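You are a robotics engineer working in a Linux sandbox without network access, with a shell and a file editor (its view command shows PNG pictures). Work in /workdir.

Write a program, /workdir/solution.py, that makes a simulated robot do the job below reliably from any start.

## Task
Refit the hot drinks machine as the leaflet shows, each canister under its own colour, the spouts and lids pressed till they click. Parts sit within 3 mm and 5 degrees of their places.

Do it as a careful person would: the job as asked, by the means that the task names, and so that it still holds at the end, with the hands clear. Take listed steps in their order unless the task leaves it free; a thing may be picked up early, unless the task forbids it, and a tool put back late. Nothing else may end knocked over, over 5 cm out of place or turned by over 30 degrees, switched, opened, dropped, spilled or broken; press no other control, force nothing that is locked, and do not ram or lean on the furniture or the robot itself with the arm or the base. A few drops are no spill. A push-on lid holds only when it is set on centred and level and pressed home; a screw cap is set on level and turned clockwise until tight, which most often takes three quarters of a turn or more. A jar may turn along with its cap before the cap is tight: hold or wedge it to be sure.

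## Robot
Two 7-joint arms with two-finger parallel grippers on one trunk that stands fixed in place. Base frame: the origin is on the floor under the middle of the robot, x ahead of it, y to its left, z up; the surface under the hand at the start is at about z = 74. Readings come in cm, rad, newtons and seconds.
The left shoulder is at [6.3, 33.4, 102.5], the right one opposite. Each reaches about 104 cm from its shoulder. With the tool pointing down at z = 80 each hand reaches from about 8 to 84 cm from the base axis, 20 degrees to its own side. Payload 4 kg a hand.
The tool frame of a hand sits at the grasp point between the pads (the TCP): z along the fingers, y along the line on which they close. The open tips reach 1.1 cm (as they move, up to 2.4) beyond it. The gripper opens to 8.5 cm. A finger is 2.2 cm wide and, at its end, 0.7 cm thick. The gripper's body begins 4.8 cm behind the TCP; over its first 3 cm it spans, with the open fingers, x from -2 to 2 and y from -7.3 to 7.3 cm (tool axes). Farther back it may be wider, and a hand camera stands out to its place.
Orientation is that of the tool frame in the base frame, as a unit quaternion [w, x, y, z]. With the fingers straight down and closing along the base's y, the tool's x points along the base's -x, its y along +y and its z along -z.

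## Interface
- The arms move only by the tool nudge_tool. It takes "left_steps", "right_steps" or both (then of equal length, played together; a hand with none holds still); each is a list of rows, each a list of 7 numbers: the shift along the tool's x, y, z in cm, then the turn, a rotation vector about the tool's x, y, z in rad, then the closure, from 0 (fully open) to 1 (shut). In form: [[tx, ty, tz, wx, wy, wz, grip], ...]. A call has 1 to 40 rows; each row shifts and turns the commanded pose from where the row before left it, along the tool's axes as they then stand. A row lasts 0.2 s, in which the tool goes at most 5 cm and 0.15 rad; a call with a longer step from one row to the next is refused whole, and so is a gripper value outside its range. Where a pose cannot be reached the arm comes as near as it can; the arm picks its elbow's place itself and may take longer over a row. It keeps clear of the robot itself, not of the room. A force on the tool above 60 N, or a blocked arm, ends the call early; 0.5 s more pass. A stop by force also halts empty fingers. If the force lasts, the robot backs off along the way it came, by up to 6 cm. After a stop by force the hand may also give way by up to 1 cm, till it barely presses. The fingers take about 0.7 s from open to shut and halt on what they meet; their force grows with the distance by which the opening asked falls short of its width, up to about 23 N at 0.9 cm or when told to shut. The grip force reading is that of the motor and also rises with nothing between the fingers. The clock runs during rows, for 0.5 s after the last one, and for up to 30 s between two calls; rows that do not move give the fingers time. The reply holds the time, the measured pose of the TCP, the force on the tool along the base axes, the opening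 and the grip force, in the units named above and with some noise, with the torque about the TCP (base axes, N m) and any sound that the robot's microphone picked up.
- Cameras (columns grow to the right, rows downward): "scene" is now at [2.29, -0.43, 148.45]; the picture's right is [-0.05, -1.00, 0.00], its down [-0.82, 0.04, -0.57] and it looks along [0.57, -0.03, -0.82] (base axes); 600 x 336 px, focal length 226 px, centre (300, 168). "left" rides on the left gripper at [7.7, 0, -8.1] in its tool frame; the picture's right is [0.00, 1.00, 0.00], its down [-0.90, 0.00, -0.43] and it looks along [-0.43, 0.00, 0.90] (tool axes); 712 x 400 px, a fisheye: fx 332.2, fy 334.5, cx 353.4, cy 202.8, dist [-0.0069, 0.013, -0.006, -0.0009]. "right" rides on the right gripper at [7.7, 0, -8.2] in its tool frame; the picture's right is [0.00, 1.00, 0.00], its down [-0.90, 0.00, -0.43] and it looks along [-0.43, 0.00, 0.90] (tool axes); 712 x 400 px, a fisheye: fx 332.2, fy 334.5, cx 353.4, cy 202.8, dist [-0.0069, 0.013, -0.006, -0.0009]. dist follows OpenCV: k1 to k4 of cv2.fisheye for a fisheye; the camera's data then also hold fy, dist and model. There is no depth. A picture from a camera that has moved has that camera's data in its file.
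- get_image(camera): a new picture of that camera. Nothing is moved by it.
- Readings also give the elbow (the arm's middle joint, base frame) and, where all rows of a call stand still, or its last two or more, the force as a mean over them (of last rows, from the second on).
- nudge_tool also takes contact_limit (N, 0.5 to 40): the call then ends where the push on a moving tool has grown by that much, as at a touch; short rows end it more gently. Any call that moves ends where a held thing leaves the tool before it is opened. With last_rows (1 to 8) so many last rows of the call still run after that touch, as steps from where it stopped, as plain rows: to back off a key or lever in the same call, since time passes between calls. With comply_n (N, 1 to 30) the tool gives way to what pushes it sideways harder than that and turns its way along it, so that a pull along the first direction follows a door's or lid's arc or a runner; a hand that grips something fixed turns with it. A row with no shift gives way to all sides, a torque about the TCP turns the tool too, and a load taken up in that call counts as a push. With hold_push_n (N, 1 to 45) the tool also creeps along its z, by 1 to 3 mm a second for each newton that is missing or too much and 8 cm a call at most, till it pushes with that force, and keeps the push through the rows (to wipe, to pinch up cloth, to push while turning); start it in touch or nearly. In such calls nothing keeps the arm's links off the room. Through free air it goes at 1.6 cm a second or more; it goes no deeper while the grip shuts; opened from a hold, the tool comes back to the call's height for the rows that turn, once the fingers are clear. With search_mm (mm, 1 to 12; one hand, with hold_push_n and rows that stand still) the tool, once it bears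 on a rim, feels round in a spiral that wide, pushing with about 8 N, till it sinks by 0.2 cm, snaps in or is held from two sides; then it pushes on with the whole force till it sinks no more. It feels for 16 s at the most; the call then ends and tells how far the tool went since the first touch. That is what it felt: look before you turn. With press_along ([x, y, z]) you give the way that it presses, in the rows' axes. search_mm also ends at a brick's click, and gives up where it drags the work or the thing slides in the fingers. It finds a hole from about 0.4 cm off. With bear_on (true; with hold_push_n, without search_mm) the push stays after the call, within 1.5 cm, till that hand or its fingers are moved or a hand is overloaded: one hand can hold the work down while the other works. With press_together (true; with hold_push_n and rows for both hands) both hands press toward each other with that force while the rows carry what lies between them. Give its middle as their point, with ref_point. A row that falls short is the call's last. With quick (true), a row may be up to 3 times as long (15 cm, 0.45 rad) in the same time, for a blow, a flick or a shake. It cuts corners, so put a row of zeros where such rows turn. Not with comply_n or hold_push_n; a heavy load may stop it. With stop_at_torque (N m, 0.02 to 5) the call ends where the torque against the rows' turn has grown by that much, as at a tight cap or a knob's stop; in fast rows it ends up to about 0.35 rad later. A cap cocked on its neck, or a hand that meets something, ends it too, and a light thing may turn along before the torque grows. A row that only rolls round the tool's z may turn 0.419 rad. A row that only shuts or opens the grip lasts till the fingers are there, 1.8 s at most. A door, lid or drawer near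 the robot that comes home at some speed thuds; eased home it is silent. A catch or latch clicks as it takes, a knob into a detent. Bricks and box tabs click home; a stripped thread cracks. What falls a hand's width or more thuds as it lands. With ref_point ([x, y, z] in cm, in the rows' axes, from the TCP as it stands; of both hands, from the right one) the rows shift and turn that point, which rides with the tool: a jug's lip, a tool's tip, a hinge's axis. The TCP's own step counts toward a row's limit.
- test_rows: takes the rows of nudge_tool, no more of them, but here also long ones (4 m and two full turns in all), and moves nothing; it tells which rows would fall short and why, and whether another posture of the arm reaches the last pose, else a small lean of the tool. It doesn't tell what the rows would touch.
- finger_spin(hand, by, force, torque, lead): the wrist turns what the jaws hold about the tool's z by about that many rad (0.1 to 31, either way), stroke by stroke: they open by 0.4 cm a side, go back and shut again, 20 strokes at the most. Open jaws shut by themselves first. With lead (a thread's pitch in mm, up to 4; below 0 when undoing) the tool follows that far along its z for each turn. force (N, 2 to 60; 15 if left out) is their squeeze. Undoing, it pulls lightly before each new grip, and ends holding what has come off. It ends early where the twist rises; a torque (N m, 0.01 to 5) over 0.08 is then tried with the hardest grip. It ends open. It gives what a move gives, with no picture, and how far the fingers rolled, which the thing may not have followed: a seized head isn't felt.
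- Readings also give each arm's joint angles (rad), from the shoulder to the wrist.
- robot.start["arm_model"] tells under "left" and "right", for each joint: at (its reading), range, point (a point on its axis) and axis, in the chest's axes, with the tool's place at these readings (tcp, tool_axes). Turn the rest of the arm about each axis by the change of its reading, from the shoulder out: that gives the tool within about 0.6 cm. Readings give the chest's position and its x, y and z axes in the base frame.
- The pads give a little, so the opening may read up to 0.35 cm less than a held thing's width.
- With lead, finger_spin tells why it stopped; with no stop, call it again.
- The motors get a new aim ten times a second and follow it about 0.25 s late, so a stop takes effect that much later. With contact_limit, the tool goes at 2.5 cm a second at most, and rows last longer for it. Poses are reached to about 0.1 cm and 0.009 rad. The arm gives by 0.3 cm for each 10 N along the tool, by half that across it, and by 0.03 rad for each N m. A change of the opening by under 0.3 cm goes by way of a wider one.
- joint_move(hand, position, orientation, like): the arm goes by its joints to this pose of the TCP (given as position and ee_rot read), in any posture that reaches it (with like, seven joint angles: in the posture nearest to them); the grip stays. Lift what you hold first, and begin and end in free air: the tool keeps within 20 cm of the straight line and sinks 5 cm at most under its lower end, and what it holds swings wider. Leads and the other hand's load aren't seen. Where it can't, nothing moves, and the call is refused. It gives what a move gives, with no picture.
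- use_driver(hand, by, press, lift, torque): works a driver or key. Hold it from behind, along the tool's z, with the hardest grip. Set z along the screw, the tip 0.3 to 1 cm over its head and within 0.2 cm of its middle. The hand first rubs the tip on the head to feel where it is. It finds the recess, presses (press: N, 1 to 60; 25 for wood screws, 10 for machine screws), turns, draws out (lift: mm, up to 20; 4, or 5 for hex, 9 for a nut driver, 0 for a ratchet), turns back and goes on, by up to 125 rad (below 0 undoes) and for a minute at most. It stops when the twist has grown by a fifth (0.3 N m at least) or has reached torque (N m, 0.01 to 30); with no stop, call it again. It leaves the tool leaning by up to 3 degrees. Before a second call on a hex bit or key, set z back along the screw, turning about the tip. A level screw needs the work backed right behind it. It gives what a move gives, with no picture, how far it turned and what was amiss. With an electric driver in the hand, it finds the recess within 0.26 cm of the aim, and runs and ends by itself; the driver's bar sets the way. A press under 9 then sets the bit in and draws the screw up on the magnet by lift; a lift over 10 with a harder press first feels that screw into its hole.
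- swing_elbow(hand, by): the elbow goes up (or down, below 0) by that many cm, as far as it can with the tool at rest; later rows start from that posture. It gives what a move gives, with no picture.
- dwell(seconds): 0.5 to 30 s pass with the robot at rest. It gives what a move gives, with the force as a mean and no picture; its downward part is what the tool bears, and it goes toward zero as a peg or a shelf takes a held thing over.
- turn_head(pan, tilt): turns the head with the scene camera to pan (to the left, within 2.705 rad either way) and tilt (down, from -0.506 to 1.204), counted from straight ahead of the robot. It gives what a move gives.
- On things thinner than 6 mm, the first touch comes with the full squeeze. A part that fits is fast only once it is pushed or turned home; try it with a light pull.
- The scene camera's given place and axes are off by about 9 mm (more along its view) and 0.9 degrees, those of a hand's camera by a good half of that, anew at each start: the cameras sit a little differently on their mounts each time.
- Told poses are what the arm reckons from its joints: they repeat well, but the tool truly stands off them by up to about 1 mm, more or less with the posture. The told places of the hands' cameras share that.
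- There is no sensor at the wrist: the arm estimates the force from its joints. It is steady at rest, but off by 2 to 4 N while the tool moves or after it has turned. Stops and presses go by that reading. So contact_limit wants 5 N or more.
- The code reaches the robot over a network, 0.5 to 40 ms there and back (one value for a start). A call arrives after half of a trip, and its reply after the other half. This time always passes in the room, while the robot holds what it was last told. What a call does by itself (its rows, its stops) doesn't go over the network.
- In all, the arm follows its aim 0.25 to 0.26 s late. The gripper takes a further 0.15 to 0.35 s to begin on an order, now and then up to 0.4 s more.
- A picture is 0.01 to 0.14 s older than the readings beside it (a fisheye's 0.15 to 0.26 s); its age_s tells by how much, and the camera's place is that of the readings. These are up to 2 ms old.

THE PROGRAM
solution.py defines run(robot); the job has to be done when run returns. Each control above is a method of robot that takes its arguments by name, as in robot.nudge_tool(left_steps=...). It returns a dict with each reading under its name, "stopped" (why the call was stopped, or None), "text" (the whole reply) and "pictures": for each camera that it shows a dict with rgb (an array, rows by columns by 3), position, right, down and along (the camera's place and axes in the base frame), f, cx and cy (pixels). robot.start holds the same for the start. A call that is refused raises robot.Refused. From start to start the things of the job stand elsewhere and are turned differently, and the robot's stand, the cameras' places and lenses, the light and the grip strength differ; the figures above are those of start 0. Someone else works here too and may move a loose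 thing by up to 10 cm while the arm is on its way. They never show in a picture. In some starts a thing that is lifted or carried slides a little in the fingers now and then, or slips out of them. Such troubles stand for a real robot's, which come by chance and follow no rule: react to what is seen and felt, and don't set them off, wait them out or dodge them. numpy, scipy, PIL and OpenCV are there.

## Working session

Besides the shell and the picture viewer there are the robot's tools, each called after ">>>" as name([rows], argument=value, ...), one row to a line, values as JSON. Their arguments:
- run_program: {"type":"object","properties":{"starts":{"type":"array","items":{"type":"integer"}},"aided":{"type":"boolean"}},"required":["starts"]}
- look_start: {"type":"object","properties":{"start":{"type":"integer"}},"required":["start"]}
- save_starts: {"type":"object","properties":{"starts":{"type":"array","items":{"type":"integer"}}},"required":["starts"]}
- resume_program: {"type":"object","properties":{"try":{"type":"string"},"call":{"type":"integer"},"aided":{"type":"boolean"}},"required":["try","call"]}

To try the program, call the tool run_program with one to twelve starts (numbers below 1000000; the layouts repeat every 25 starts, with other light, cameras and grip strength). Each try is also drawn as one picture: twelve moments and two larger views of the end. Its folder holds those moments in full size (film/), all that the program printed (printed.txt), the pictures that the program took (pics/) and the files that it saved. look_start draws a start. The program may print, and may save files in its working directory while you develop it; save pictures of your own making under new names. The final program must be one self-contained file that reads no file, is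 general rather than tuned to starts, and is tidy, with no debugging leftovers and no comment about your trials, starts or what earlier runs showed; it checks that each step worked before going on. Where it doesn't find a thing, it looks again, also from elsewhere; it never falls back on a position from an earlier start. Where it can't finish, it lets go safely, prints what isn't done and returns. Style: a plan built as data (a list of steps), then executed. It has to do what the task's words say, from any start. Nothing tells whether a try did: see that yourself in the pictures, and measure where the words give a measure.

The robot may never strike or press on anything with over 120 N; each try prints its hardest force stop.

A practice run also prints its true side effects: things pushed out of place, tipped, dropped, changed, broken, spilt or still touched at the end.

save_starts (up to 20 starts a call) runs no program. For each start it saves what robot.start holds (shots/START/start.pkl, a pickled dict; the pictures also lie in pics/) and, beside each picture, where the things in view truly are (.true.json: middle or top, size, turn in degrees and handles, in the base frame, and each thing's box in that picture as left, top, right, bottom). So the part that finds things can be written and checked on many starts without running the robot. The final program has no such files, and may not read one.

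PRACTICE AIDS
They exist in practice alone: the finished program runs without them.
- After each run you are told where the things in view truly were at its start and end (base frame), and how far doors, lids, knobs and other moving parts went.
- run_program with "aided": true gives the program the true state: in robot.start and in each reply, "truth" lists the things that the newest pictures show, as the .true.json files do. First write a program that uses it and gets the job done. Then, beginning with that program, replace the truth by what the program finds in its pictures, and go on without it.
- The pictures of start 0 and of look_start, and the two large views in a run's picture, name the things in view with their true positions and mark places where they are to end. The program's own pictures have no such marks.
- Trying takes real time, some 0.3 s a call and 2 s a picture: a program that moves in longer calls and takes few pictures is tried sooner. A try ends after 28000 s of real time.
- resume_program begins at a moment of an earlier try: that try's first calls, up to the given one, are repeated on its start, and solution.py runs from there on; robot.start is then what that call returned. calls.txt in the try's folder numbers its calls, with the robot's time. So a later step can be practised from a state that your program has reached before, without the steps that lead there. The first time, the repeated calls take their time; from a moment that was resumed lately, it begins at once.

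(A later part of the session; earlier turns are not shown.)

```bash
cd /workdir; cat src/c_vision.py src/d_arm.py
```

```text
# ---------------------------------------------------------------- pictures

# Weights of the relative steps in red, green and blue that mark the way into each paint.
PAINTS = {"black": (-0.2, -0.35, -0.15), "shade": (-0.9, -1.0, -0.3), "case": (0.6, 1.0, 0.4),
          "blue": (-0.8, 0.0, 0.8), "yellow": (0.4, 0.4, -0.8), "red": (1.0, -0.7, -0.3),
          "green": (-1.0, 1.5, -0.5), "teal": (-1.0, 0.5, 0.5), "steel": (0.6, 1.0, 0.4),
          "powder": (0.9, 0.0, -0.9)}
EITHER_WAY = ("case", "steel")


class View:
    """A picture of a hand's fisheye camera, with the pose and opening of that hand."""

    def __init__(self, picture, hand):
        self.hand, self.tool, self.opening, self.pose = hand, hand.pose, hand.opening, hand.pose @ hand.camera
        self.rgb = cv2.GaussianBlur(np.asarray(picture["rgb"], np.uint8), (0, 0), 0.6)
        self.focal = np.array([picture["f"], picture["fy"]], float)
        self.centre = np.array([picture["cx"], picture["cy"]], float) - 0.5
        self.distortion = np.r_[np.array(picture["dist"], float)[::-1], 1.0]

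    def pixels(self, local):
        """Where points given in the camera's axes show."""
        radius = np.hypot(local[..., 0], local[..., 1]) + 1e-9
        angle = np.minimum(np.arctan2(radius, local[..., 2]), 1.5)
        scale = angle * np.polyval(self.distortion, angle ** 2) / radius
        return self.centre + self.focal * local[..., :2] * scale[..., None]

    def project(self, points):
        return self.pixels(apply(inverse(self.pose), points))

    def rays(self):
        """The directions in which every fourth pixel of every fourth row looks."""
        rows, columns = np.mgrid[:self.rgb.shape[0]:4, :self.rgb.shape[1]:4]
        flat = (np.dstack([columns, rows]) - self.centre) / self.focal
        angle = np.linalg.norm(flat, axis=-1, keepdims=True)
        return np.dstack([unit(flat) * np.sin(angle), np.cos(angle)]) @ self.pose[:3, :3].T

    def shows(self, pixels, border=6):
        size = np.array(self.rgb.shape[1::-1])
        return (((pixels > border) & (pixels < size - 1 - border)).all(-1)
                & (np.linalg.norm((pixels - self.centre) / self.focal, axis=-1) < 0.98))

    def colours(self, pixels):
        flat = pixels.reshape(len(pixels), -1, 2).astype(np.float32)
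        values = cv2.remap(self.rgb, flat, None, cv2.INTER_LINEAR, borderMode=cv2.BORDER_REPLICATE)
        return values.reshape(pixels.shape[:-1] + (3,)).astype(np.float32)

    def fingers(self):
        return gripper(round(self.opening, 1)), self.tool


class Outline:
    """The points of a shape's edges that a view should show, in the shape's own frame."""

    def __init__(self, solids, pose, view, others=()):
        self.view = view
        eye = apply(inverse(pose), view.pose[:3, 3])
        found = []
        for number, solid in enumerate(solids):
            if solid.paint not in PAINTS:
                continue
            rays = unit(solid.points - eye)
            facing = np.einsum("nfk,nk->nf", solid.faces, rays) < 0
            keep = facing.sum(1) == 1
            if solid.paint == "case":
                keep = facing.any(1) & (solid.points[:, 2] > 0.05)
                for other in solids:
                    keep &= (other is solid) | (other.gap(solid.points) > 0.05)
            outward = unit(np.cross(solid.tangents, rays))
            outward *= np.where((outward * solid.faces.sum(1)).sum(1) < 0, -1, 1)[:, None]
            found.append((solid.points[keep], solid.tangents[keep], outward[keep],
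                          np.full(keep.sum(), solid.paint, "U8"), np.c_[np.full(keep.sum(), number), np.flatnonzero(keep)]))
        points, tangents, outward, paints, ids = map(np.concatenate, zip(*found))
        reach = np.linalg.norm(points - eye, axis=1)
        aside = outward * (1.6 * reach / view.focal[0])[:, None]
        rays = unit(np.r_[points - aside, points + aside] - eye) @ pose[:3, :3].T
        depth, met = first_hit([(solids, pose), view.fingers(), *others], view.pose[:3, 3], rays)
        (inner_depth, outer_depth), (inner, outer) = depth.reshape(2, -1), met.reshape(2, -1)
        keep = (inner == paints) & (outer_depth > reach - 0.6) & view.shows(view.project(apply(pose, points)))
        keep &= np.where(paints == "case", inner_depth > reach - 0.6, outer != paints)
        self.points, self.tangents, self.outward, self.ids = points[keep], tangents[keep], outward[keep], ids[keep]
        self.weights = np.array([PAINTS[paint] for paint in paints[keep]], np.float32).reshape(-1, 3)
        self.either_way = np.isin(paints[keep], EITHER_WAY)

    def steps(self, to_camera, reach):
        """Pixels, their outward normals, and the strength of an edge at each offset along those."""
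        pixels, ahead, beside = (self.view.pixels(apply(to_camera, self.points + 0.05 * step))
                                 for step in (0, self.tangents, self.outward))
        along = unit(ahead - pixels)
        normals = along[:, ::-1] * (1, -1)
        normals *= np.where((normals * (beside - pixels)).sum(1) < 0, -1, 1)[:, None]
        offsets = np.arange(-reach - 1, reach + 2)[:, None, None]
        spots = (pixels[:, None, None] + offsets * normals[:, None, None]
                 + np.array([-2, -0.7, 0.7, 2])[:, None] * along[:, None, None])
        profile = self.view.colours(spots).mean(2)
        level = (profile.max(1) + profile.min(1)) / 2 + 12
        strength = np.einsum("nlc,nc->nl", profile[:, :-2] - profile[:, 2:], self.weights / level)
        return pixels, normals, np.where(self.either_way[:, None], abs(strength), strength)

    def match(self, to_camera, width):
        """Pixels, normals, the offset to the most likely edge, and its strength."""
        reach = int(2.2 * width) + 2
        pixels, normals, strength = self.steps(to_camera, reach)
        before, middle, after = strength[:, :-2], strength[:, 1:-1], strength[:, 2:]
        offsets = np.arange(1 - reach, reach) + np.clip(
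            (after - before) / (2 * (2 * middle - before - after) + 1e-6), -0.5, 0.5)
        peaks = np.where((middle >= before) & (middle > after) & (middle > 0.05), middle, 0)
        best = np.arange(len(pixels)), (np.minimum(peaks, 0.5) * np.exp(-0.5 * (offsets / width) ** 2)).argmax(1)
        return pixels, normals, offsets[best], peaks[best]


def fit(outlines, to_camera, spreads, widths, values):
    """The parameters with which to_camera(view, parameters) lays the outlines on the pictures' edges."""
    spreads = np.asarray(spreads, float)
    nudges = np.diag(spreads * 1e-3)
    outlines = [outline for outline in outlines if len(outline.points)]
    for width in widths if outlines else ():
        slopes, offsets, weights = [], [], []
        for outline in outlines:
            view = outline.view
            pixels, normals, offset, strength = outline.match(to_camera(view, values), width)
            moved = np.array([view.pixels(apply(to_camera(view, values + nudge), outline.points)) for nudge in nudges])
            slopes.append(((moved - pixels) * normals).sum(2).T / nudges.diagonal())
            offsets.append(offset)
            weights.append(np.minimum(strength / 0.25, 1))
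        slopes, offsets, weights = map(np.concatenate, (slopes, offsets, weights))
        step = np.zeros(len(spreads))
        for scale in np.array([1.0, 0.6, 0.4, 0.3]) * width + 0.2:
            trust = weights / (1 + ((offsets - slopes @ step) / scale) ** 2) ** 1.5 / max(1.0, width / 2) ** 2 / 4
            information = (slopes.T * trust) @ slopes + np.diag(spreads ** -2.0)
            step = np.linalg.solve(information, (slopes.T * trust) @ offsets - values / spreads ** 2)
        values = values + step
    return values


def support(outlines, pose):
    """The share of the outlines' points that lie on an edge of their kind, and the number of points."""
    hits = [np.zeros(0)]
    for outline in outlines:
        if len(outline.points):
            to_camera = inverse(outline.view.pose) @ pose
            reach = np.linalg.norm(apply(to_camera, outline.points), axis=1)
            slack = np.maximum(1.3, 0.07 * outline.view.focal[0] / reach)
            _, _, offset, strength = outline.match(to_camera, slack.mean() + 0.2)
            hits.append(np.minimum(strength / 0.1, 1) * np.exp(-0.5 * (offset / slack) ** 4))
    hits = np.concatenate(hits)
    return hits.sum() / (len(hits) + 5), len(hits)


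def refine(solids, pose, views, spreads, widths, others=(), frame=None):
    """A shape's pose fitted to the views, with its support; spreads bound the shift and turn in the frame."""
    spreads = np.asarray(spreads, float)
    frame = shift(*pose[:3, 3]) if frame is None else frame
    free, start = np.flatnonzero(spreads), inverse(frame) @ pose

    def moved(values):
        change = np.zeros(6)
        change[free] = values
        return frame @ twist(change) @ start

    values = np.zeros(len(free))
    for stage in widths:
        outlines = [Outline(solids, pose, view, others) for view in views]
        values = fit(outlines, lambda view, values: inverse(view.pose) @ moved(values), spreads[free], stage, values)
        pose = moved(values)
    return (pose, *support(outlines, pose))


# ---------------------------------------------------------------- coarse search

CELL = 0.25


def ramp(values, low, high):
    return np.clip((values - low) / (high - low), 0, 1)


def cues(view, table):
    """For each paint, how much each pixel looks like it, judged against the table top's colour."""
    rgb = view.rgb.astype(np.float32) + 6
    sample = rgb[::4, ::4][table]
    sample = sample[sample.sum(1) >= np.median(sample.sum(1))]
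    red, green, blue = np.log(rgb / np.median(sample, 0)).transpose(2, 0, 1)
    light = (red + green + blue) / 3
    plain = ramp(abs(red - blue) + abs(2 * green - red - blue), 0.75, 0.45)
    return {"black": ramp(light, -0.4, -0.8) * plain,
            "steel": ramp(blue - red, 0.02, 0.1) * ramp(light, -0.8, -0.6) * plain,
            "shade": (ramp(blue - red, 0.0, 0.08) + ramp(light, -0.1, -0.35)) / 2 * ramp(light, -1.2, -0.9) * plain,
            "blue": ramp(blue - red, 0.4, 0.7) * ramp(blue - green, 0.15, 0.3),
            "yellow": ramp(green - blue, 0.3, 0.55),
            "red": ramp(red - green, 0.35, 0.6) * ramp(green - blue, 0.2, 0.05),
            "green": ramp(green - red, 0.15, 0.35) * ramp(green - blue, -0.05, 0.05),
            "teal": ramp(green - red, 0.2, 0.4) * ramp(abs(green - blue), 0.3, 0.2),
            "powder": ramp(red - blue, 0.12, 0.28) * ramp(red - green, 0.06, 0.14) * ramp(green - blue, 0.45, 0.3)}


def slopes(image, paint):
    """Across x and y of a chart, the way into the paint: unit vectors at clear edges."""
    level = image @ np.float32(PAINTS[paint])
    across = [cv2.Sobel(level, -1, *order, scale=1 / 4) for order in ((0, 1), (1, 0))]
    return across / np.sqrt(across[0] ** 2 + across[1] ** 2 + np.float32(0.01))


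def stencil(solids, pose, paints):
    """What a shape shows from above: for each paint and height, weights for its area and for its edges (x, y)."""
    corners = apply(pose, np.concatenate([solid.corners for solid in solids if solid.paint in paints]))
    half = int((np.hypot(*corners[:, :2].T).max() + 1.6) / CELL)
    grid = (np.mgrid[-half:half + 1, -half:half + 1].reshape(2, -1).T) * CELL
    depth, met = first_hit([(solids, pose)], np.array([0, 0, 5000.0]), unit(np.c_[grid, np.full(len(grid), -5000)]))
    height, met = (5000 - depth).reshape(2 * half + 1, -1), met.reshape(2 * half + 1, -1)
    layers = []
    for paint in paints:
        inside = met == paint
        if inside.any():
            away, nearest = ndimage.distance_transform_edt(~inside, CELL, return_indices=True)
            around = (away > 0.45) & (away < 1.4)
            top = height[inside].max()
            level = np.round(top - np.round(top - height[tuple(nearest)]), 1)
            edges = np.array(np.gradient(inside.astype(float))) * (paint not in EITHER_WAY)
            area = inside / inside.sum() - around / around.sum()
            weights = np.array([0.65 * area, *0.35 * edges / (np.hypot(*edges).sum() + 1e-9)])
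            layers += [(paint, z, np.float32(weights * (level == z) / len(paints))) for z in np.unique(level[inside])]
    return layers


class Chart:
    """A stretch of the table, with the paints that the views show at any height over it.

    The higher the bias, the less a view counts where it looks at a slant."""

    def __init__(self, views, xs, ys, table, bodies=(), bias=4):
        self.views, self.table, self.bias, self.layers = [], table, bias, {}
        self.grid = np.stack(np.meshgrid(np.arange(*xs, CELL), np.arange(*ys, CELL), indexing="ij"), -1)
        self.padded = [fft.next_fast_len(size + 48, True) for size in self.grid.shape[:2]]
        for view in views:
            rays = view.rays()
            depth = first_hit([view.fingers(), *bodies], view.pose[:3, 3], rays.reshape(-1, 3))[0]
            depth = ndimage.minimum_filter(depth.reshape(rays.shape[:2]), 3)
            bare = np.isinf(depth) & (rays[..., 2] < -0.6) & (rays @ view.pose[:3, 2] > 0.6)
            if bare.sum() > 200:
                self.views.append((view, cues(view, bare), np.float32(np.minimum(depth, 999))))

    def sight(self, height):
        """For each view, the pixels that show the cells at that height and the weight that it has there."""
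        points = np.dstack([self.grid, np.full(self.grid.shape[:2], self.table + height)])[::4, ::4]
        for view, _, depth in self.views:
            way = points - view.pose[:3, 3]
            reach = np.linalg.norm(way, axis=-1)
            pixels = view.project(points)
            coarse = np.dstack([pixels, reach, view.shows(pixels) * (-way[..., 2] / reach) ** self.bias * 40 / reach])
            fine = cv2.warpAffine(np.float32(coarse), np.eye(2, 3) * 4, self.grid.shape[1::-1])
            pixels = fine[..., :2].copy()
            yield pixels, fine[..., 3] * (cv2.remap(depth, pixels / 4, None, cv2.INTER_NEAREST) > fine[..., 2] - 1)

    def layer(self, paint, height):
        """Spectra of how much the cells at that height look like the paint, and like its edges across x and y."""
        if (paint, height) not in self.layers:
            sums, total = np.zeros((3, *self.grid.shape[:2]), np.float32), np.float32(1e-2)
            for (view, maps, _), (pixels, weight) in zip(self.views, self.sight(height)):
                sums[0] += weight * cv2.remap(maps[paint], pixels, None, cv2.INTER_LINEAR)
                sums[1:] += weight * slopes(np.log(cv2.remap(view.rgb, pixels, None, cv2.INTER_LINEAR) + np.float32(12)), paint)
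                total = total + weight
            self.layers[paint, height] = fft.rfft2(sums / total, self.padded)
        return self.layers[paint, height]

    def score(self, layers, yaw):
        """How well the stencil, turned by yaw, fits at each cell."""
        half, spectrum = len(layers[0][2][0]) // 2, 0
        turning = cv2.getRotationMatrix2D((half, half), yaw, 1)
        cos, sin = np.float32([np.cos(np.radians(yaw)), np.sin(np.radians(yaw))])
        for paint, height, weights in layers:
            area, x, y = (cv2.warpAffine(each, turning, each.shape)[::-1, ::-1] for each in weights)
            wanted = fft.rfft2([area, cos * x - sin * y, sin * x + cos * y], self.padded)
            spectrum = spectrum + (self.layer(paint, height) * wanted).sum(0)
        return fft.irfft2(spectrum, self.padded)[half:half + self.grid.shape[0], half:half + self.grid.shape[1]]

    def search(self, layers, yaws, count):
        """The places and turns at which the stencil fits best, as (score, pose on the table)."""
        scores = [self.score(layers, yaw) for yaw in yaws]
        best, which = np.max(scores, 0), np.argmax(scores, 0)
        peaks = np.argwhere((best == ndimage.maximum_filter(best, 17)) & (best > 0.1))
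        peaks = sorted(map(tuple, peaks), key=lambda peak: -best[peak])[:count]
        return [(best[peak], shift(*self.grid[peak], self.table) @ turn("z", yaws[which[peak]])) for peak in peaks]
# ---------------------------------------------------------------- the arms' joints

class Arm:
    """Kinematics of one arm, for many postures at once."""

    def __init__(self, start, hand):
        model = start["arm_model"][hand]
        chest = placed(start["chest position"], start["chest axes"])
        self.zero = np.array(model["at"])
        self.low, self.high = np.array(model["range"]).T
        self.points = apply(chest, model["point"])
        self.axes = unit(np.array(model["axis"])) @ chest[:3, :3].T
        self.screws = np.zeros((7, 1, 4, 4))
        self.screws[:, 0, :3, :3] = np.cross(np.eye(3), self.axes[:, None])
        self.screws[:, 0, :3, 3] = np.cross(self.points, self.axes)
        self.tool = chest @ placed(model["tcp"], model["tool_axes"])
        self.side = 1 if hand == "left" else -1

    def forward(self, joints):
        """Tool poses, and a point on each joint's axis with that axis."""
        angles = (np.atleast_2d(joints) - self.zero).T[..., None, None]
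        steps = np.eye(4) + np.sin(angles) * self.screws + (1 - np.cos(angles)) * (self.screws @ self.screws)
        poses = np.stack(list(itertools.accumulate(steps, np.matmul)), 1)
        points, axes = np.moveaxis(poses[..., :3, :3] @ np.dstack([self.points, self.axes]), 3, 0)
        return poses[:, -1] @ self.tool, points + poses[..., :3, 3], axes

    def solve(self, poses, seeds, rounds, margin, ease=np.ones(7)):
        """The postures next to the seeds that give the poses, and which of them do."""
        poses = np.reshape(poses, (-1, 4, 4))
        low, high = self.low + margin, self.high - margin
        joints = np.clip(np.broadcast_to(seeds, (len(poses), 7)), low, high)
        for _ in range(rounds):
            tools, points, axes = self.forward(joints)
            error = np.c_[(poses[:, :3, 3] - tools[:, :3, 3]) / 30,
                          Rotation.from_matrix(poses[:, :3, :3] @ tools[:, :3, :3].transpose(0, 2, 1)).as_rotvec()]
            size = np.linalg.norm(error, axis=1)
            if size.max() < 1e-3:
                break
            slopes = np.concatenate([np.cross(axes, tools[:, None, :3, 3] - points) / 30, axes], 2) * ease[:, None]
            for _ in range(2):
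                step = ease * (slopes @ np.linalg.solve(slopes.transpose(0, 2, 1) @ slopes + 2e-3 * np.eye(6),
                                                        error[..., None]))[..., 0]
                slopes = slopes * ~(((joints >= high) & (step > 0)) | ((joints <= low) & (step < 0)))[..., None]
            joints = np.clip(joints + step / np.maximum(1, abs(step).max(1, keepdims=True) / 0.4), low, high)
        return joints, size < 3e-3

    def track(self, poses, joints):
        """The postures that the arm passes through along the poses; None if it can't follow them."""
        postures = []
        for pose in poses:
            (joints,), (reached,) = self.solve(pose, joints, 8, 0.02)
            if not reached or joints[3] < 0.25:
                return None
            postures.append(joints)
        return np.array(postures)

    def wrist(self, poses):
        """The way from the shoulder to the wrist."""
        return poses[..., :3, 3] - 31 * poses[..., :3, 2] - self.points[1]

    def within_reach(self, poses):
        return abs(np.linalg.norm(self.wrist(poses), axis=-1) - 48.7) < 24.2

    def bearing(self, poses):
        wrists = self.wrist(poses)
        return np.degrees(np.arctan2(wrists[..., 1], wrists[..., 0]))

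    def roll(self, poses, joints=None):
        """How far the tool is wound from the middle of its range; given a posture, on that one's side."""
        roll = wrap(heading_of(poses) - self.bearing(poses) + 180)
        if joints is not None:
            now = -self.side * np.degrees(joints[6] + joints[4] * np.cos(joints[5]))
            roll = now + wrap(roll - now)
        return roll

    def guess(self, poses, joints=None):
        """Postures with the elbow up for the poses, and which of them reach."""
        poses = np.reshape(poses, (-1, 4, 4))
        seeds = np.tile([0, 0.4, 0, 1.5, 0, 1.2, 0], (len(poses), 1))
        seeds[:, [0, 6]] = -self.side * np.radians(np.c_[self.bearing(poses), self.roll(poses, joints)])
        postures, reached = self.solve(poses, seeds, 30, 0.07, np.array([1, 1, 0.35, 1, 1, 1, 1]))
        return postures, reached & (postures[:, 3] > 0.3)

    def links(self, joints):
        """Balls along the arm from its foot to the wrist, for each posture."""
        points = self.forward(joints)[1]
        ends = [points[:, 1] - (0, 0, 28), points[:, 1], points[:, 3], points[:, 5]]
        spots = np.stack([a + (b - a) * share for a, b in zip(ends, ends[1:]) for share in np.arange(1, 8) / 7], 1)
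        return np.dstack([spots, np.full(spots.shape[:2], 6.0)])


class Trouble(Exception):
    """Something didn't go as planned."""


class Slid(Exception):
    """The held part has moved in the fingers."""


class Hand:
    """One arm with its gripper and camera: its last readings, and the calls that move it."""

    def __init__(self, robot, name):
        self.robot, self.name, self.arm = robot, name, Arm(robot.start, name)
        self.closure, self.mount, self.clicked = 0.0, np.zeros(6), False
        self.load, self.grasp, self.source = None, None, None  # the part held, how, and where it stood
        self.parking = shift(28, 66 * self.arm.side, 110)
        self.parked = self.arm.guess(self.parking @ pointing(self.arm.bearing(self.parking) - 90))[0][0]
        self.read(robot.start)
        picture = robot.start["pictures"][name]
        self.told = inverse(self.pose) @ placed(picture["position"], [picture[axis] for axis in ("right", "down", "along")])

    @property
    def camera(self):
        """The camera's pose in the tool frame: as told, and corrected for how it sits on its mount."""
        return self.told @ twist(self.mount)

    def read(self, reply):
        self.pose = shift(*reply[self.name + "_position"])
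        self.pose[:3, :3] = Rotation.from_quat(np.roll(reply[self.name + "_ee_rot"], -1)).as_matrix()
        self.joints = np.array(reply[self.name + "_joint angles"])
        self.opening = reply[self.name + "_grip_width"]
        self.force = np.array(reply[self.name + "_force"])
        self.clicked |= any(word in str(reply.get("heard")) for word in ("snap", "click"))
        return reply.get("stopped") or ("out of reach" if "out of reach" in reply.get("text", "") else None)

    def rows(self, poses):
        return [[*untwist(inverse(a) @ b).tolist(), self.closure] for a, b in zip([self.pose, *poses], poses)]

    def follow(self, poses, rest=2, **guards):
        """Goes through the poses and comes to rest; returns why it stopped early, if it did."""
        rows = self.rows(list(poses)) + [[0.0] * 6 + [self.closure]] * rest
        for first in range(0, len(rows), 40):
            stopped = self.read(self.robot.nudge_tool(**{self.name + "_steps": rows[first:first + 40]}, **guards))
            if stopped:
                return stopped
        return None

    def glide(self, goal, corners=(), stride=0.5, limit=7):
        """Goes slowly to a near pose, and stops at a touch; returns why it stopped, if it did."""
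        return self.follow(sweep(self.pose, goal, corners, stride=stride), contact_limit=limit)

    def feel(self, force, way, **search):
        """Presses that way (in the base's axes) with the force."""
        return self.follow([], 5, hold_push_n=force, press_along=(way @ self.pose[:3, :3]).tolist(), **search)

    def balls(self):
        """The hand and its load, in the tool frame."""
        balls = hand_balls(round(self.opening, 1))
        return np.r_[balls, carried(self.load.kind.balls, inverse(self.grasp.tool))[0]] if self.load else balls

    def carrying(self):
        return [(self.load.kind.solids, self.pose @ inverse(self.grasp.tool))] if self.load else []

    def can_follow(self, poses):
        sparse = list(poses)[::-1][::1 + len(poses) // 40][::-1]
        return "fall short" not in self.robot.test_rows(**{self.name + "_steps": self.rows(sparse)})["text"]

    def set_jaws(self, opening):
        closure = float(np.clip(1 - opening / WIDEST, 0, 1))
        if closure != self.closure:
            self.closure = closure
            self.follow([], 1)

    def take_posture(self, joints):
        pose = self.arm.forward(joints)[0][0]
        with contextlib.suppress(self.robot.Refused):
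            self.read(self.robot.joint_move(hand=self.name, position=pose[:3, 3].tolist(), like=list(joints),
                                            orientation=np.roll(Rotation.from_matrix(pose[:3, :3]).as_quat(), 1).tolist()))

    def view(self, reply=None):
        return View((reply or self.robot.get_image(camera=self.name))["pictures"][self.name], self)


def sweep(start, goal, corners=(), spin=None, stride=4.0):
    """Poses from start to goal by way of the corners, turning about the vertical by spin degrees."""
    spin = wrap(heading_of(goal) - heading_of(start)) if spin is None else spin
    rest = untwist(inverse(turn("z", spin) @ start) @ goal)[3:]
    points = np.array([start[:3, 3], *corners, goal[:3, 3]])
    lengths = np.linalg.norm(np.diff(points, axis=0), axis=1)
    shares = np.linalg.norm(np.diff(points[:, :2], axis=0), axis=1)
    shares[len(shares) // 2] += 1e-3
    shares /= shares.sum()
    angle = np.radians(abs(spin)) + np.linalg.norm(rest)
    counts = np.ceil(np.maximum(lengths / stride, shares * angle / min(0.13, stride / 20))).astype(int)
    marks = np.concatenate([leg + np.arange(1, count + 1) / count for leg, count in enumerate(np.maximum(counts, 1))])
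    done = np.interp(marks, range(len(points)), np.r_[0, shares.cumsum()])[:, None]
    poses = np.tile(np.eye(4), (len(marks), 1, 1))
    poses[:, :3, :3] = (Rotation.from_rotvec(done * (0, 0, np.radians(spin))).as_matrix() @ start[:3, :3]
                        @ Rotation.from_rotvec(done * rest).as_matrix())
    poses[:, :3, 3] = np.array([np.interp(marks, range(len(points)), column) for column in points.T]).T
    return poses
```

```bash
cd /workdir; cat src/e_world.py src/f_planner.py src/i_plan.py dev/rec.py
```

```text
# ---------------------------------------------------------------- what stands where

@dataclass(eq=False)
class Part:
    kind: Kind
    pose: np.ndarray = None  # None while it is held or not found
    step: object = None  # the step that it has completed
    pushes: int = 0  # since it was last set down


class World:
    """The machine and the parts as last seen."""

    def __init__(self, hands, kinds):
        self.hands, self.machine, self.sightings = hands, None, []
        self.parts = [Part(kind) for kind in kinds]
        self.room = room_shape()
        self.worktop = None  # the stretch of the table that is known to bear things

    def other(self, hand):
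        return self.hands[1 - self.hands.index(hand)]

    @property
    def loose(self):
        return [part for part in self.parts if part.pose is not None and part.step is None]

    @property
    def table(self):
        return self.machine[2, 3]

    def bodies(self, *without):
        """The machine and the parts that are neither held nor lost, as (solids, pose)."""
        return [(MACHINE, self.machine)] + [(part.kind.solids, part.pose) for part in self.parts
                                            if part.pose is not None and part not in without]

    def find_machine(self, view):
        chart = Chart([view], (25, 90), (-80, 80), TABLE)
        for _, guess in chart.search(stencil(MACHINE, np.eye(4), ("black",)), np.arange(-42, 43, 6), 4):
            pose, share, count = refine(MACHINE, guess, [view], (1, 1, 1, 0.015, 0.015, 0.05),
                                        ((10, 7, 5), (4, 3, 2, 1.5)))
            if share > 0.65 and count > 80:
                self.machine = shift(*pose[:3, 3]) @ turn("z", yaw_of(pose))
                return True
        return False

    def calibrate(self, view):
        """Adds a sighting of the machine, and finds its pose and the cameras' mounts from all so far."""
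        pose, share, count = refine(MACHINE, self.machine, [view], (1, 1, 1, 0.012, 0.012, 0.02),
                                    ((14, 10, 7), (5, 4, 3), (2, 1.5, 1.5)))
        note("calibrate", view.hand.name, round(share, 2), count, np.round(untwist(inverse(self.machine) @ pose), 3))  # dev
        if share < 0.65 or count < 60:
            return
        centre = shift(2, 0, 12)
        self.sightings.append((view, inverse(view.pose) @ pose @ centre))

        def unpack(values):
            return shift(*values[:3]) @ turn("z", values[3]), dict(zip(self.hands, values[4:].reshape(2, 6)))

        def misfit(values):
            machine, mounts = unpack(values)
            errors = [untwist(inverse(machine @ centre) @ seen.tool @ seen.hand.told @ twist(mounts[seen.hand]) @ local)
                      / np.repeat([0.06, 0.003], 3) / max(1, np.linalg.norm(local[:3, 3]) / 30)
                      for seen, local in self.sightings]
            return np.r_[np.concatenate(errors), values[4:] / np.tile([0.5, 0.5, 0.9, 0.01, 0.01, 0.01], 2),
                         (values[2] - TABLE) / 0.3]

        first = np.r_[self.machine[:3, 3], yaw_of(self.machine), np.concatenate([hand.mount for hand in self.hands])]
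        self.machine, mounts = unpack(optimize.least_squares(misfit, first, loss="soft_l1", f_scale=2, x_scale="jac").x)
        for hand in self.hands:
            hand.mount = mounts[hand]

    def mark_out(self):
        """Learns from where the parts stand how far the table and the free space reach."""
        corners = [part.pose[:2, 3] for part in self.loose] + list(apply(self.machine, MACHINE[0].corners)[:, :2])
        self.worktop = ConvexHull(corners).equations
        points = [apply(inverse(self.machine) @ part.pose, part.kind.balls[:, :3]) for part in self.loose]
        self.room = room_shape(max([22.5] + [x + 0.3 - z / 2 for part in points for x, y, z in part if -40 < y < -11]))

    def has_room(self, kind, pose, *without):
        """Whether a part could be there without lying in another thing."""
        nests = [part for part in self.parts if {part.kind, kind} == {SPOUT, HOLDER}]
        others = [part for part in self.parts if part.pose is not None and part not in (*without, *nests)]
        return (clearance(carried(kind.balls, pose), self.bodies(*without, *nests))[0] > -0.5
                and not any(part.kind.encloses(inverse(part.pose) @ pose, kind)
                            or kind.encloses(inverse(pose) @ part.pose, part.kind) for part in others))

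    def settle(self, kind, pose, views, *without):
        """The pose, near the given one, of a part that rests on something level; with its support."""
        if kind is SPOUT and pose[2, 2] > 0.95 and pose[2, 3] < self.table + 1:
            nested = any(part.kind is HOLDER and part.pose is not None and HOLDER.encloses(inverse(part.pose) @ pose, SPOUT)
                         for part in self.parts)
            pose = shift(*pose[:2, 3], self.table + 0.5 * nested)
        spreads = (0.6, 0.6, 0, 0, 0, 0.12 * (len(kind.yaws(pose)) > 1))
        guesses = [pose, pose @ turn("z", 180)] if kind in (TEA, COFFEE) else [pose]
        fits = [refine(kind.solids, guess, views, spreads, ((8, 6), (4, 3, 2, 1.5)), self.bodies(*without))
                for guess in guesses]
        return max(fits, key=lambda found: (found[1] - 0.5) * found[2] + 3 * (found is fits[0]))

    def candidates(self, kind, chart, views, tries, wanted):
        """Fits (support, pose) at the likeliest places of the chart, until as many as wanted are beyond doubt."""
        for rest in kind.rests:
            peaks = chart.search(stencil(kind.solids, rest, kind.paints), kind.yaws(rest), 40)
            guesses = (pose @ rest for score, pose in peaks if score > 0.15 and self.has_room(kind, pose @ rest))
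            certain = set()
            for rank, guess in enumerate(itertools.islice(guesses, tries)):
                pose, share, count = self.settle(kind, guess, views)
                if share > 0.62 + 4 / max(count, 1) and rank > 1: note("rank", kind.name, rank, round(share, 2), count, np.round(pose[:3, 3], 1))  # dev
                if share > 0.62 + 4 / max(count, 1):
                    yield share - 12 / count, pose
                if share > 0.8:
                    certain.add(tuple(pose[:2, 3].round()))
                if len(certain) == wanted:
                    break

    def find_parts(self, parts, views, middle, reach):
        """Looks for the parts on the table within reach (x, y) of the middle, and notes where they are."""
        for bias, tries in ((4, 4), (1, 16), (4, 12)):
            missing = [part for part in parts if part.pose is None]
            if not missing:
                return
            chart = Chart(views, *np.c_[middle[:2] - reach, middle[:2] + reach], self.table, self.bodies(), bias)
            kinds = collections.Counter(part.kind for part in missing)
            found = [(*fit, kind) for kind in kinds for fit in self.candidates(kind, chart, views, tries, kinds[kind])]
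            for share, pose, kind in sorted(found, key=lambda fit: -fit[0]):
                part = next((part for part in missing if part.kind is kind and part.pose is None), None)
                if part and self.has_room(kind, pose):
                    part.pose = pose
                    note("found", kind.name, np.round(pose[:3, 3], 2), round(yaw_of(pose)), round(pose[2, 2], 1), round(share, 2), tries)  # dev
# ---------------------------------------------------------------- ways through the room

class Pilot:
    """Finds viewpoints and free ways for the hands."""

    def __init__(self, world):
        self.world = world

    def obstacles(self, *without):
        unseen = [(UNSEEN, self.world.machine)] if self.world.worktop is None else []
        return [(self.world.room, self.world.machine), *self.world.bodies(*without), *unseen]

    def arm_is_clear(self, hand, postures, poses, obstacles, now=False):
        """Whether the links stay off the room, and the arm off its own foot and the other arm (now, or parked)."""
        other = self.world.other(hand)
        rest = other.joints if now else other.parked
        links = hand.arm.links(postures)
        ours = np.concatenate([links[:, 7:], carried(HAND_BULK, poses)], 1)
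        theirs = np.r_[other.arm.links(rest)[0], carried(HAND_BULK, other.arm.forward(rest)[0])[0]]
        for moving, still in ((ours[:, 13:], links[0, :7]), (ours, theirs)):
            gaps = np.linalg.norm(moving[:, :, None, :3] - still[:, :3], axis=-1) - moving[..., 3:] - still[:, 3]
            if gaps.min() < (1 if now else 2):
                return False
        return clearance(links[:, 7:], obstacles).min() > 0.5

    def detours(self, start, goal):
        """Corners of ways between two places that rise, cross (in front of the machine if need be) and sink."""
        machine, table = self.world.machine, self.world.table
        a, b = start[:3, 3], goal[:3, 3]
        top = max(a[2], b[2])
        ways = [(0 if min(a[2], b[2]) > table + 16 or np.linalg.norm(a - b) < 9 else 45, [])]
        for level in {max(top, table + height) for height in (18, 25, 33, 41, 49, 56)}:
            ends = apply(inverse(machine), [a, b])
            middles = [[ends.mean(0)], [(ends[:, 0].max(), max(ends[:, 1], key=abs), 0)]]
            middles += [[(min(x, ends[k, 0]), ends[k, 1], 0) for k in which]
                        for x in (-3, -15) for which in ((0,), (1,), (0, 1))]
            for middle, rise, sink in itertools.product(middles, (1, 0.3, 0), (1, 0.3, 0)):
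                corners = [(*a[:2], a[2] + rise * (level - a[2])),
                           *[(*point[:2], level) for point in apply(machine, middle)],
                           (*b[:2], b[2] + sink * (level - b[2]))]
                low = [(1 - share) * max(0, table + 18 - end[2]) for share, end in ((rise, a), (sink, b))]
                ways.append((1.5 * sum(low), corners))
        found = {}
        for penalty, corners in ways:
            points = np.array([a, *corners, b])
            legs = np.linalg.norm(np.diff(points, axis=0), axis=1)
            corners = points[1:-1][(legs[:-1] > 0.5) & (np.linalg.norm(points[1:-1] - b, axis=1) > 0.5)]
            found.setdefault(corners.round().tobytes(), (penalty + legs.sum(), corners))
        return [corners for _, corners in sorted(found.values(), key=lambda way: way[0])]

    def routes(self, hand, start, joints, goal, balls, obstacles, now=False):
        """Free ways from start to goal, each with the posture in which it ends."""
        roll = hand.arm.roll(start, joints) - wrap(hand.arm.bearing(goal) - hand.arm.bearing(start))
        spins = wrap(heading_of(goal) - heading_of(start)) + np.array([-360, 0, 360])
        spins = sorted(spins[abs(roll + spins) < 215], key=lambda spin: abs(spin) + 15 * max(0, abs(roll + spin) - 175))
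        ends = clearance(carried(balls, [start, goal]), obstacles)
        ways = self.detours(start, goal)
        for wanted, at_ends in ((2.5, 2.5), (1.0, 1.0), (0.8, 0.15))[:3 if now else 2]:
            failures = dict.fromkeys(spins, 0)
            for corners, spin in itertools.product(ways, spins):
                if failures[spin] > 5:
                    continue
                poses = sweep(start, goal, corners, spin)
                if not hand.arm.within_reach(poses).all():
                    continue
                away = np.linalg.norm(poses[:, None, :3, 3] - [start[:3, 3], goal[:3, 3]], axis=-1)
                needed = np.minimum(wanted, (np.minimum(ends, at_ends) + 0.2 * np.maximum(0, away - 5)).min(1)) - 0.15
                if all((clearance(carried(balls[::every], poses), obstacles, wanted) >= needed).all() for every in (12, 1)):
                    postures = hand.arm.track(poses, joints)
                    if postures is not None and self.arm_is_clear(hand, postures, poses, obstacles, now):
                        yield poses, postures[-1]
                    failures[spin] += 1

    def better_posture(self, hand, balls, obstacles):
        """The posture with the elbow up, if the arm has wandered far from it and has room to go back."""
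        (best,), (reached,) = hand.arm.guess(hand.pose, hand.joints)
        if reached and abs(hand.joints[2]) > abs(best[2]) + 0.5:
            postures = np.linspace(hand.joints, best, 12)
            poses = hand.arm.forward(postures)[0]
            gaps = clearance(carried(balls, poses), obstacles)
            if gaps.min() > 2 and self.arm_is_clear(hand, postures, poses, obstacles, now=True):
                return best
        return None

    def reachable(self, hand, poses, obstacles):
        """Which of the poses the arm can take, clear of everything."""
        poses = np.array(poses)
        postures, good = hand.arm.guess(poses)
        for k in np.flatnonzero(good):
            good[k] = self.arm_is_clear(hand, postures[k:k + 1], poses[k:k + 1], obstacles[:2])
        return good

    def viewpoints(self, hand, eye, target, heading):
        """Poses that show the target, those closest to the wished-for eye and heading first."""
        inward = unit(np.r_[hand.arm.points[1, :2] - eye[:2], 0])
        wishes = []
        for pull, rise, swing, lean in itertools.product((0, 8, 16, 26, 38), (0, 10), (0, -25, 25), (-20, 0, 20, 40)):
            pose = shift(*eye + pull * inward + (0, 0, rise)) @ pointing(heading + swing, lean) @ shift(*-CAMERA)
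            x, y, z = apply(inverse(pose), target) - CAMERA
            off_centre = np.hypot((np.degrees(np.arctan2(-x, z)) - 20) / 14, np.degrees(np.arctan2(y, z)) / 24)
            if off_centre < 2:
                wishes.append((pull / 10 + rise / 8 + abs(swing) / 25 + abs(lean) / 60 + off_centre ** 2, pose))
        poses = np.array([pose for _, pose in sorted(wishes, key=lambda wish: wish[0])]).reshape(-1, 4, 4)
        obstacles = self.obstacles()
        for batch in np.array_split(poses, len(poses) // 12 + 1) if len(poses) else ():
            free = clearance(carried(hand_balls(WIDEST), batch), obstacles) > 2.5
            yield from batch[free & self.reachable(hand, batch, obstacles)]
# ---------------------------------------------------------------- the plan

@dataclass(frozen=True)
class Step:
    """One part to its seat, as the leaflet shows. Places are in the machine's frame."""

    kind: Kind
    seat: tuple
    way: tuple  # the offsets by which it comes in; the last is just over the seat
    onto: Kind = None  # the part that takes it
    clicks: bool = False
    slides: float = 0.0  # how far in front of its seat it is set down, to be pushed home
    tip: tuple = (0, 0)  # how much it is raised and tipped forward there
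    push: tuple = None  # where on it (x, z) the fingertips push
    corner: tuple = None  # the corner (x, y to either side) with which it goes in first

    def home(self, world):
        return world.machine @ shift(*self.seat)

    def goal(self, world):
        """Where the hand brings it."""
        return self.home(world) @ shift(-self.slides, 0, self.tip[0]) @ turn("y", self.tip[1])

    def is_under_way(self, world, pose):
        """Whether a part at that pose stands in line with the seat, so that a push takes it home."""
        x = apply(inverse(self.home(world)), pose[:3, 3])[0]
        distance, angle = self.kind.misfit(pose, self.home(world) @ shift(x))
        return -self.slides - 1.5 < x < -0.25 and distance < 0.9 and angle < 12


def from_above(height):
    return (0, 0, height + 4), (0, 0, height)


LANES = (LANE, -LANE)
PLAN = [Step(TRAY, (-2.1, 0, 1.2), ((-1.5, 0, 6), (-0.3, 0, 1.7)), slides=3.5, tip=(0.17, -8), push=(-4.95, 1.5)),
        Step(GRILLE, (-2.1, 0, 3.1), ((-4, 0, 4), (-1.5, 0, 1.5), (-0.3, 0, 1.1)), slides=2.9, tip=(0.57, 9),
             push=(-1.4, 1.95), corner=(3.6, 7.6)),
        *(Step(SPOUT, (0, y, 9.6), from_above(3.8), clicks=True) for y in LANES),
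        *(Step(FUNNEL, (0, y, 13.4), from_above(2.0), onto=SPOUT) for y in LANES),
        *(Step(TRAP, (0, y, 17.2), from_above(1.8), onto=FUNNEL) for y in LANES),
        Step(TEA, (10.15, LANE, 19.6), from_above(2.0)),
        Step(COFFEE, (10.15, -LANE, 19.6), from_above(2.0)),
        *(Step(CHUTE, (0, y, 18.3), from_above(2.8), onto=TRAP) for y in LANES),
        Step(LID, (10.15, LANE, 29.5), from_above(1.8), onto=TEA, clicks=True),
        Step(LID, (10.15, -LANE, 29.5), from_above(1.8), onto=COFFEE, clicks=True)]


def run(robot):
    job = Job(robot, PLAN)
    with job.reporting("giving up"):
        job.survey()
        for step in PLAN:
            job.fit(step)
        job.review()
    job.withdraw()
    for step in PLAN:
        if not job.is_done(step):
            print(f"not done: the {step.kind.name} at {step.seat} in the machine's frame")


# ---- development recorder
import pickle as _pickle, time as _time, traceback as _traceback
_run = run
def note(*a):
    with open('notes.txt', 'a') as f: print('%4.0f #%d' % (RECORDER.now, len(RECORDER.log)), *a, file=f)
_NAMES = {'drip tray':'drip tray','drip grille':'grille','whipper spout':'spout','mixing funnel':'funnel','steam trap':'steam trap','tea canister':'tea canister','coffee canister':'coffee canister','powder chute':'chute','canister lid':'lid','spout holder':'spout holder'}
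def truth(kind, pose):
    best = None
    c = apply(pose, (-1.35 * ('canister' in kind.name) + 1.2 * (kind.name == 'chute'), 0, {'drip tray':1.3,'grille':1,'spout':2.3,'funnel':2.2,'steam trap':.9,'chute':2.2,'lid':1.25}.get(kind.name, 5.25)))
    for t in RECORDER.truth:
        if _NAMES.get(t['name']) == kind.name:
            d = c - t['centre']
            if best is None or np.linalg.norm(d) < np.linalg.norm(best[0]): best = d, t
    if best is None: return ''
    return 'ERR %.2f %.2f %.2f yaw %.0f tilt %d' % (*best[0], wrap((yaw_of(pose) - best[1]['yaw'] - 90) * kind.folds) / max(1, kind.folds), best[1]['tilt'])
def snapshot(job):
    w = job.world
    with open('worlds.pkl', 'ab') as f:
        _pickle.dump(dict(call=len(RECORDER.log), machine=w.machine, worktop=w.worktop, leaflet=w.room[-1].corners[0, 0], parts=[(p.kind.name, p.pose, p.step and PLAN.index(p.step)) for p in w.parts],
            hands=[dict(pose=h.pose, joints=h.joints, mount=h.mount, opening=h.opening, closure=h.closure, load=h.load and w.parts.index(h.load), grasp=h.grasp and (h.grasp.tool, h.grasp.point, h.grasp.width)) for h in w.hands], failures=job.planner.failures), f)
class _Recorder:
    truth = []
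    def __init__(s, robot): s._r = robot; s.start = robot.start; s.Refused = robot.Refused; s.log = []; s.spent = {}
    def __getattr__(s, name):
        def call(**k):
            t = _time.time()
            try: r = getattr(s._r, name)(**k)
            except s._r.Refused as e: s.log.append((name, k, ('refused', str(e)))); raise
            s.spent[name] = s.spent.get(name, 0) + _time.time() - t
            s.log.append((name, k, r))
            if name == 'get_image': s.truth = r.get('truth') or []
            if 'time_s' in r: s.now = r['time_s']
            return r
        return call
def run(robot):
    np.set_printoptions(suppress=True, linewidth=200, precision=3)
    global RECORDER
    rec = RECORDER = _Recorder(robot); t = _time.time(); rec.now = 0
    try: _run(rec)
    except Exception: _traceback.print_exc(); print(_traceback.format_exc())
    print('real %.0f s, sim %.0f s, calls %d' % (_time.time() - t, rec.now, len(rec.log)), {k: round(v) for k, v in rec.spent.items()})
    def pack(r):
        if not isinstance(r, dict) or not r.get('pictures'): return r
        return {**r, 'pictures': {c: {**p, 'rgb': cv2.imencode('.png', np.asarray(p['rgb'], np.uint8))[1]} for c, p in r['pictures'].items()}}
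    _pickle.dump((pack(robot.start), [(n, k, pack(r)) for n, k, r in rec.log]), open('log.pkl', 'wb'))
```

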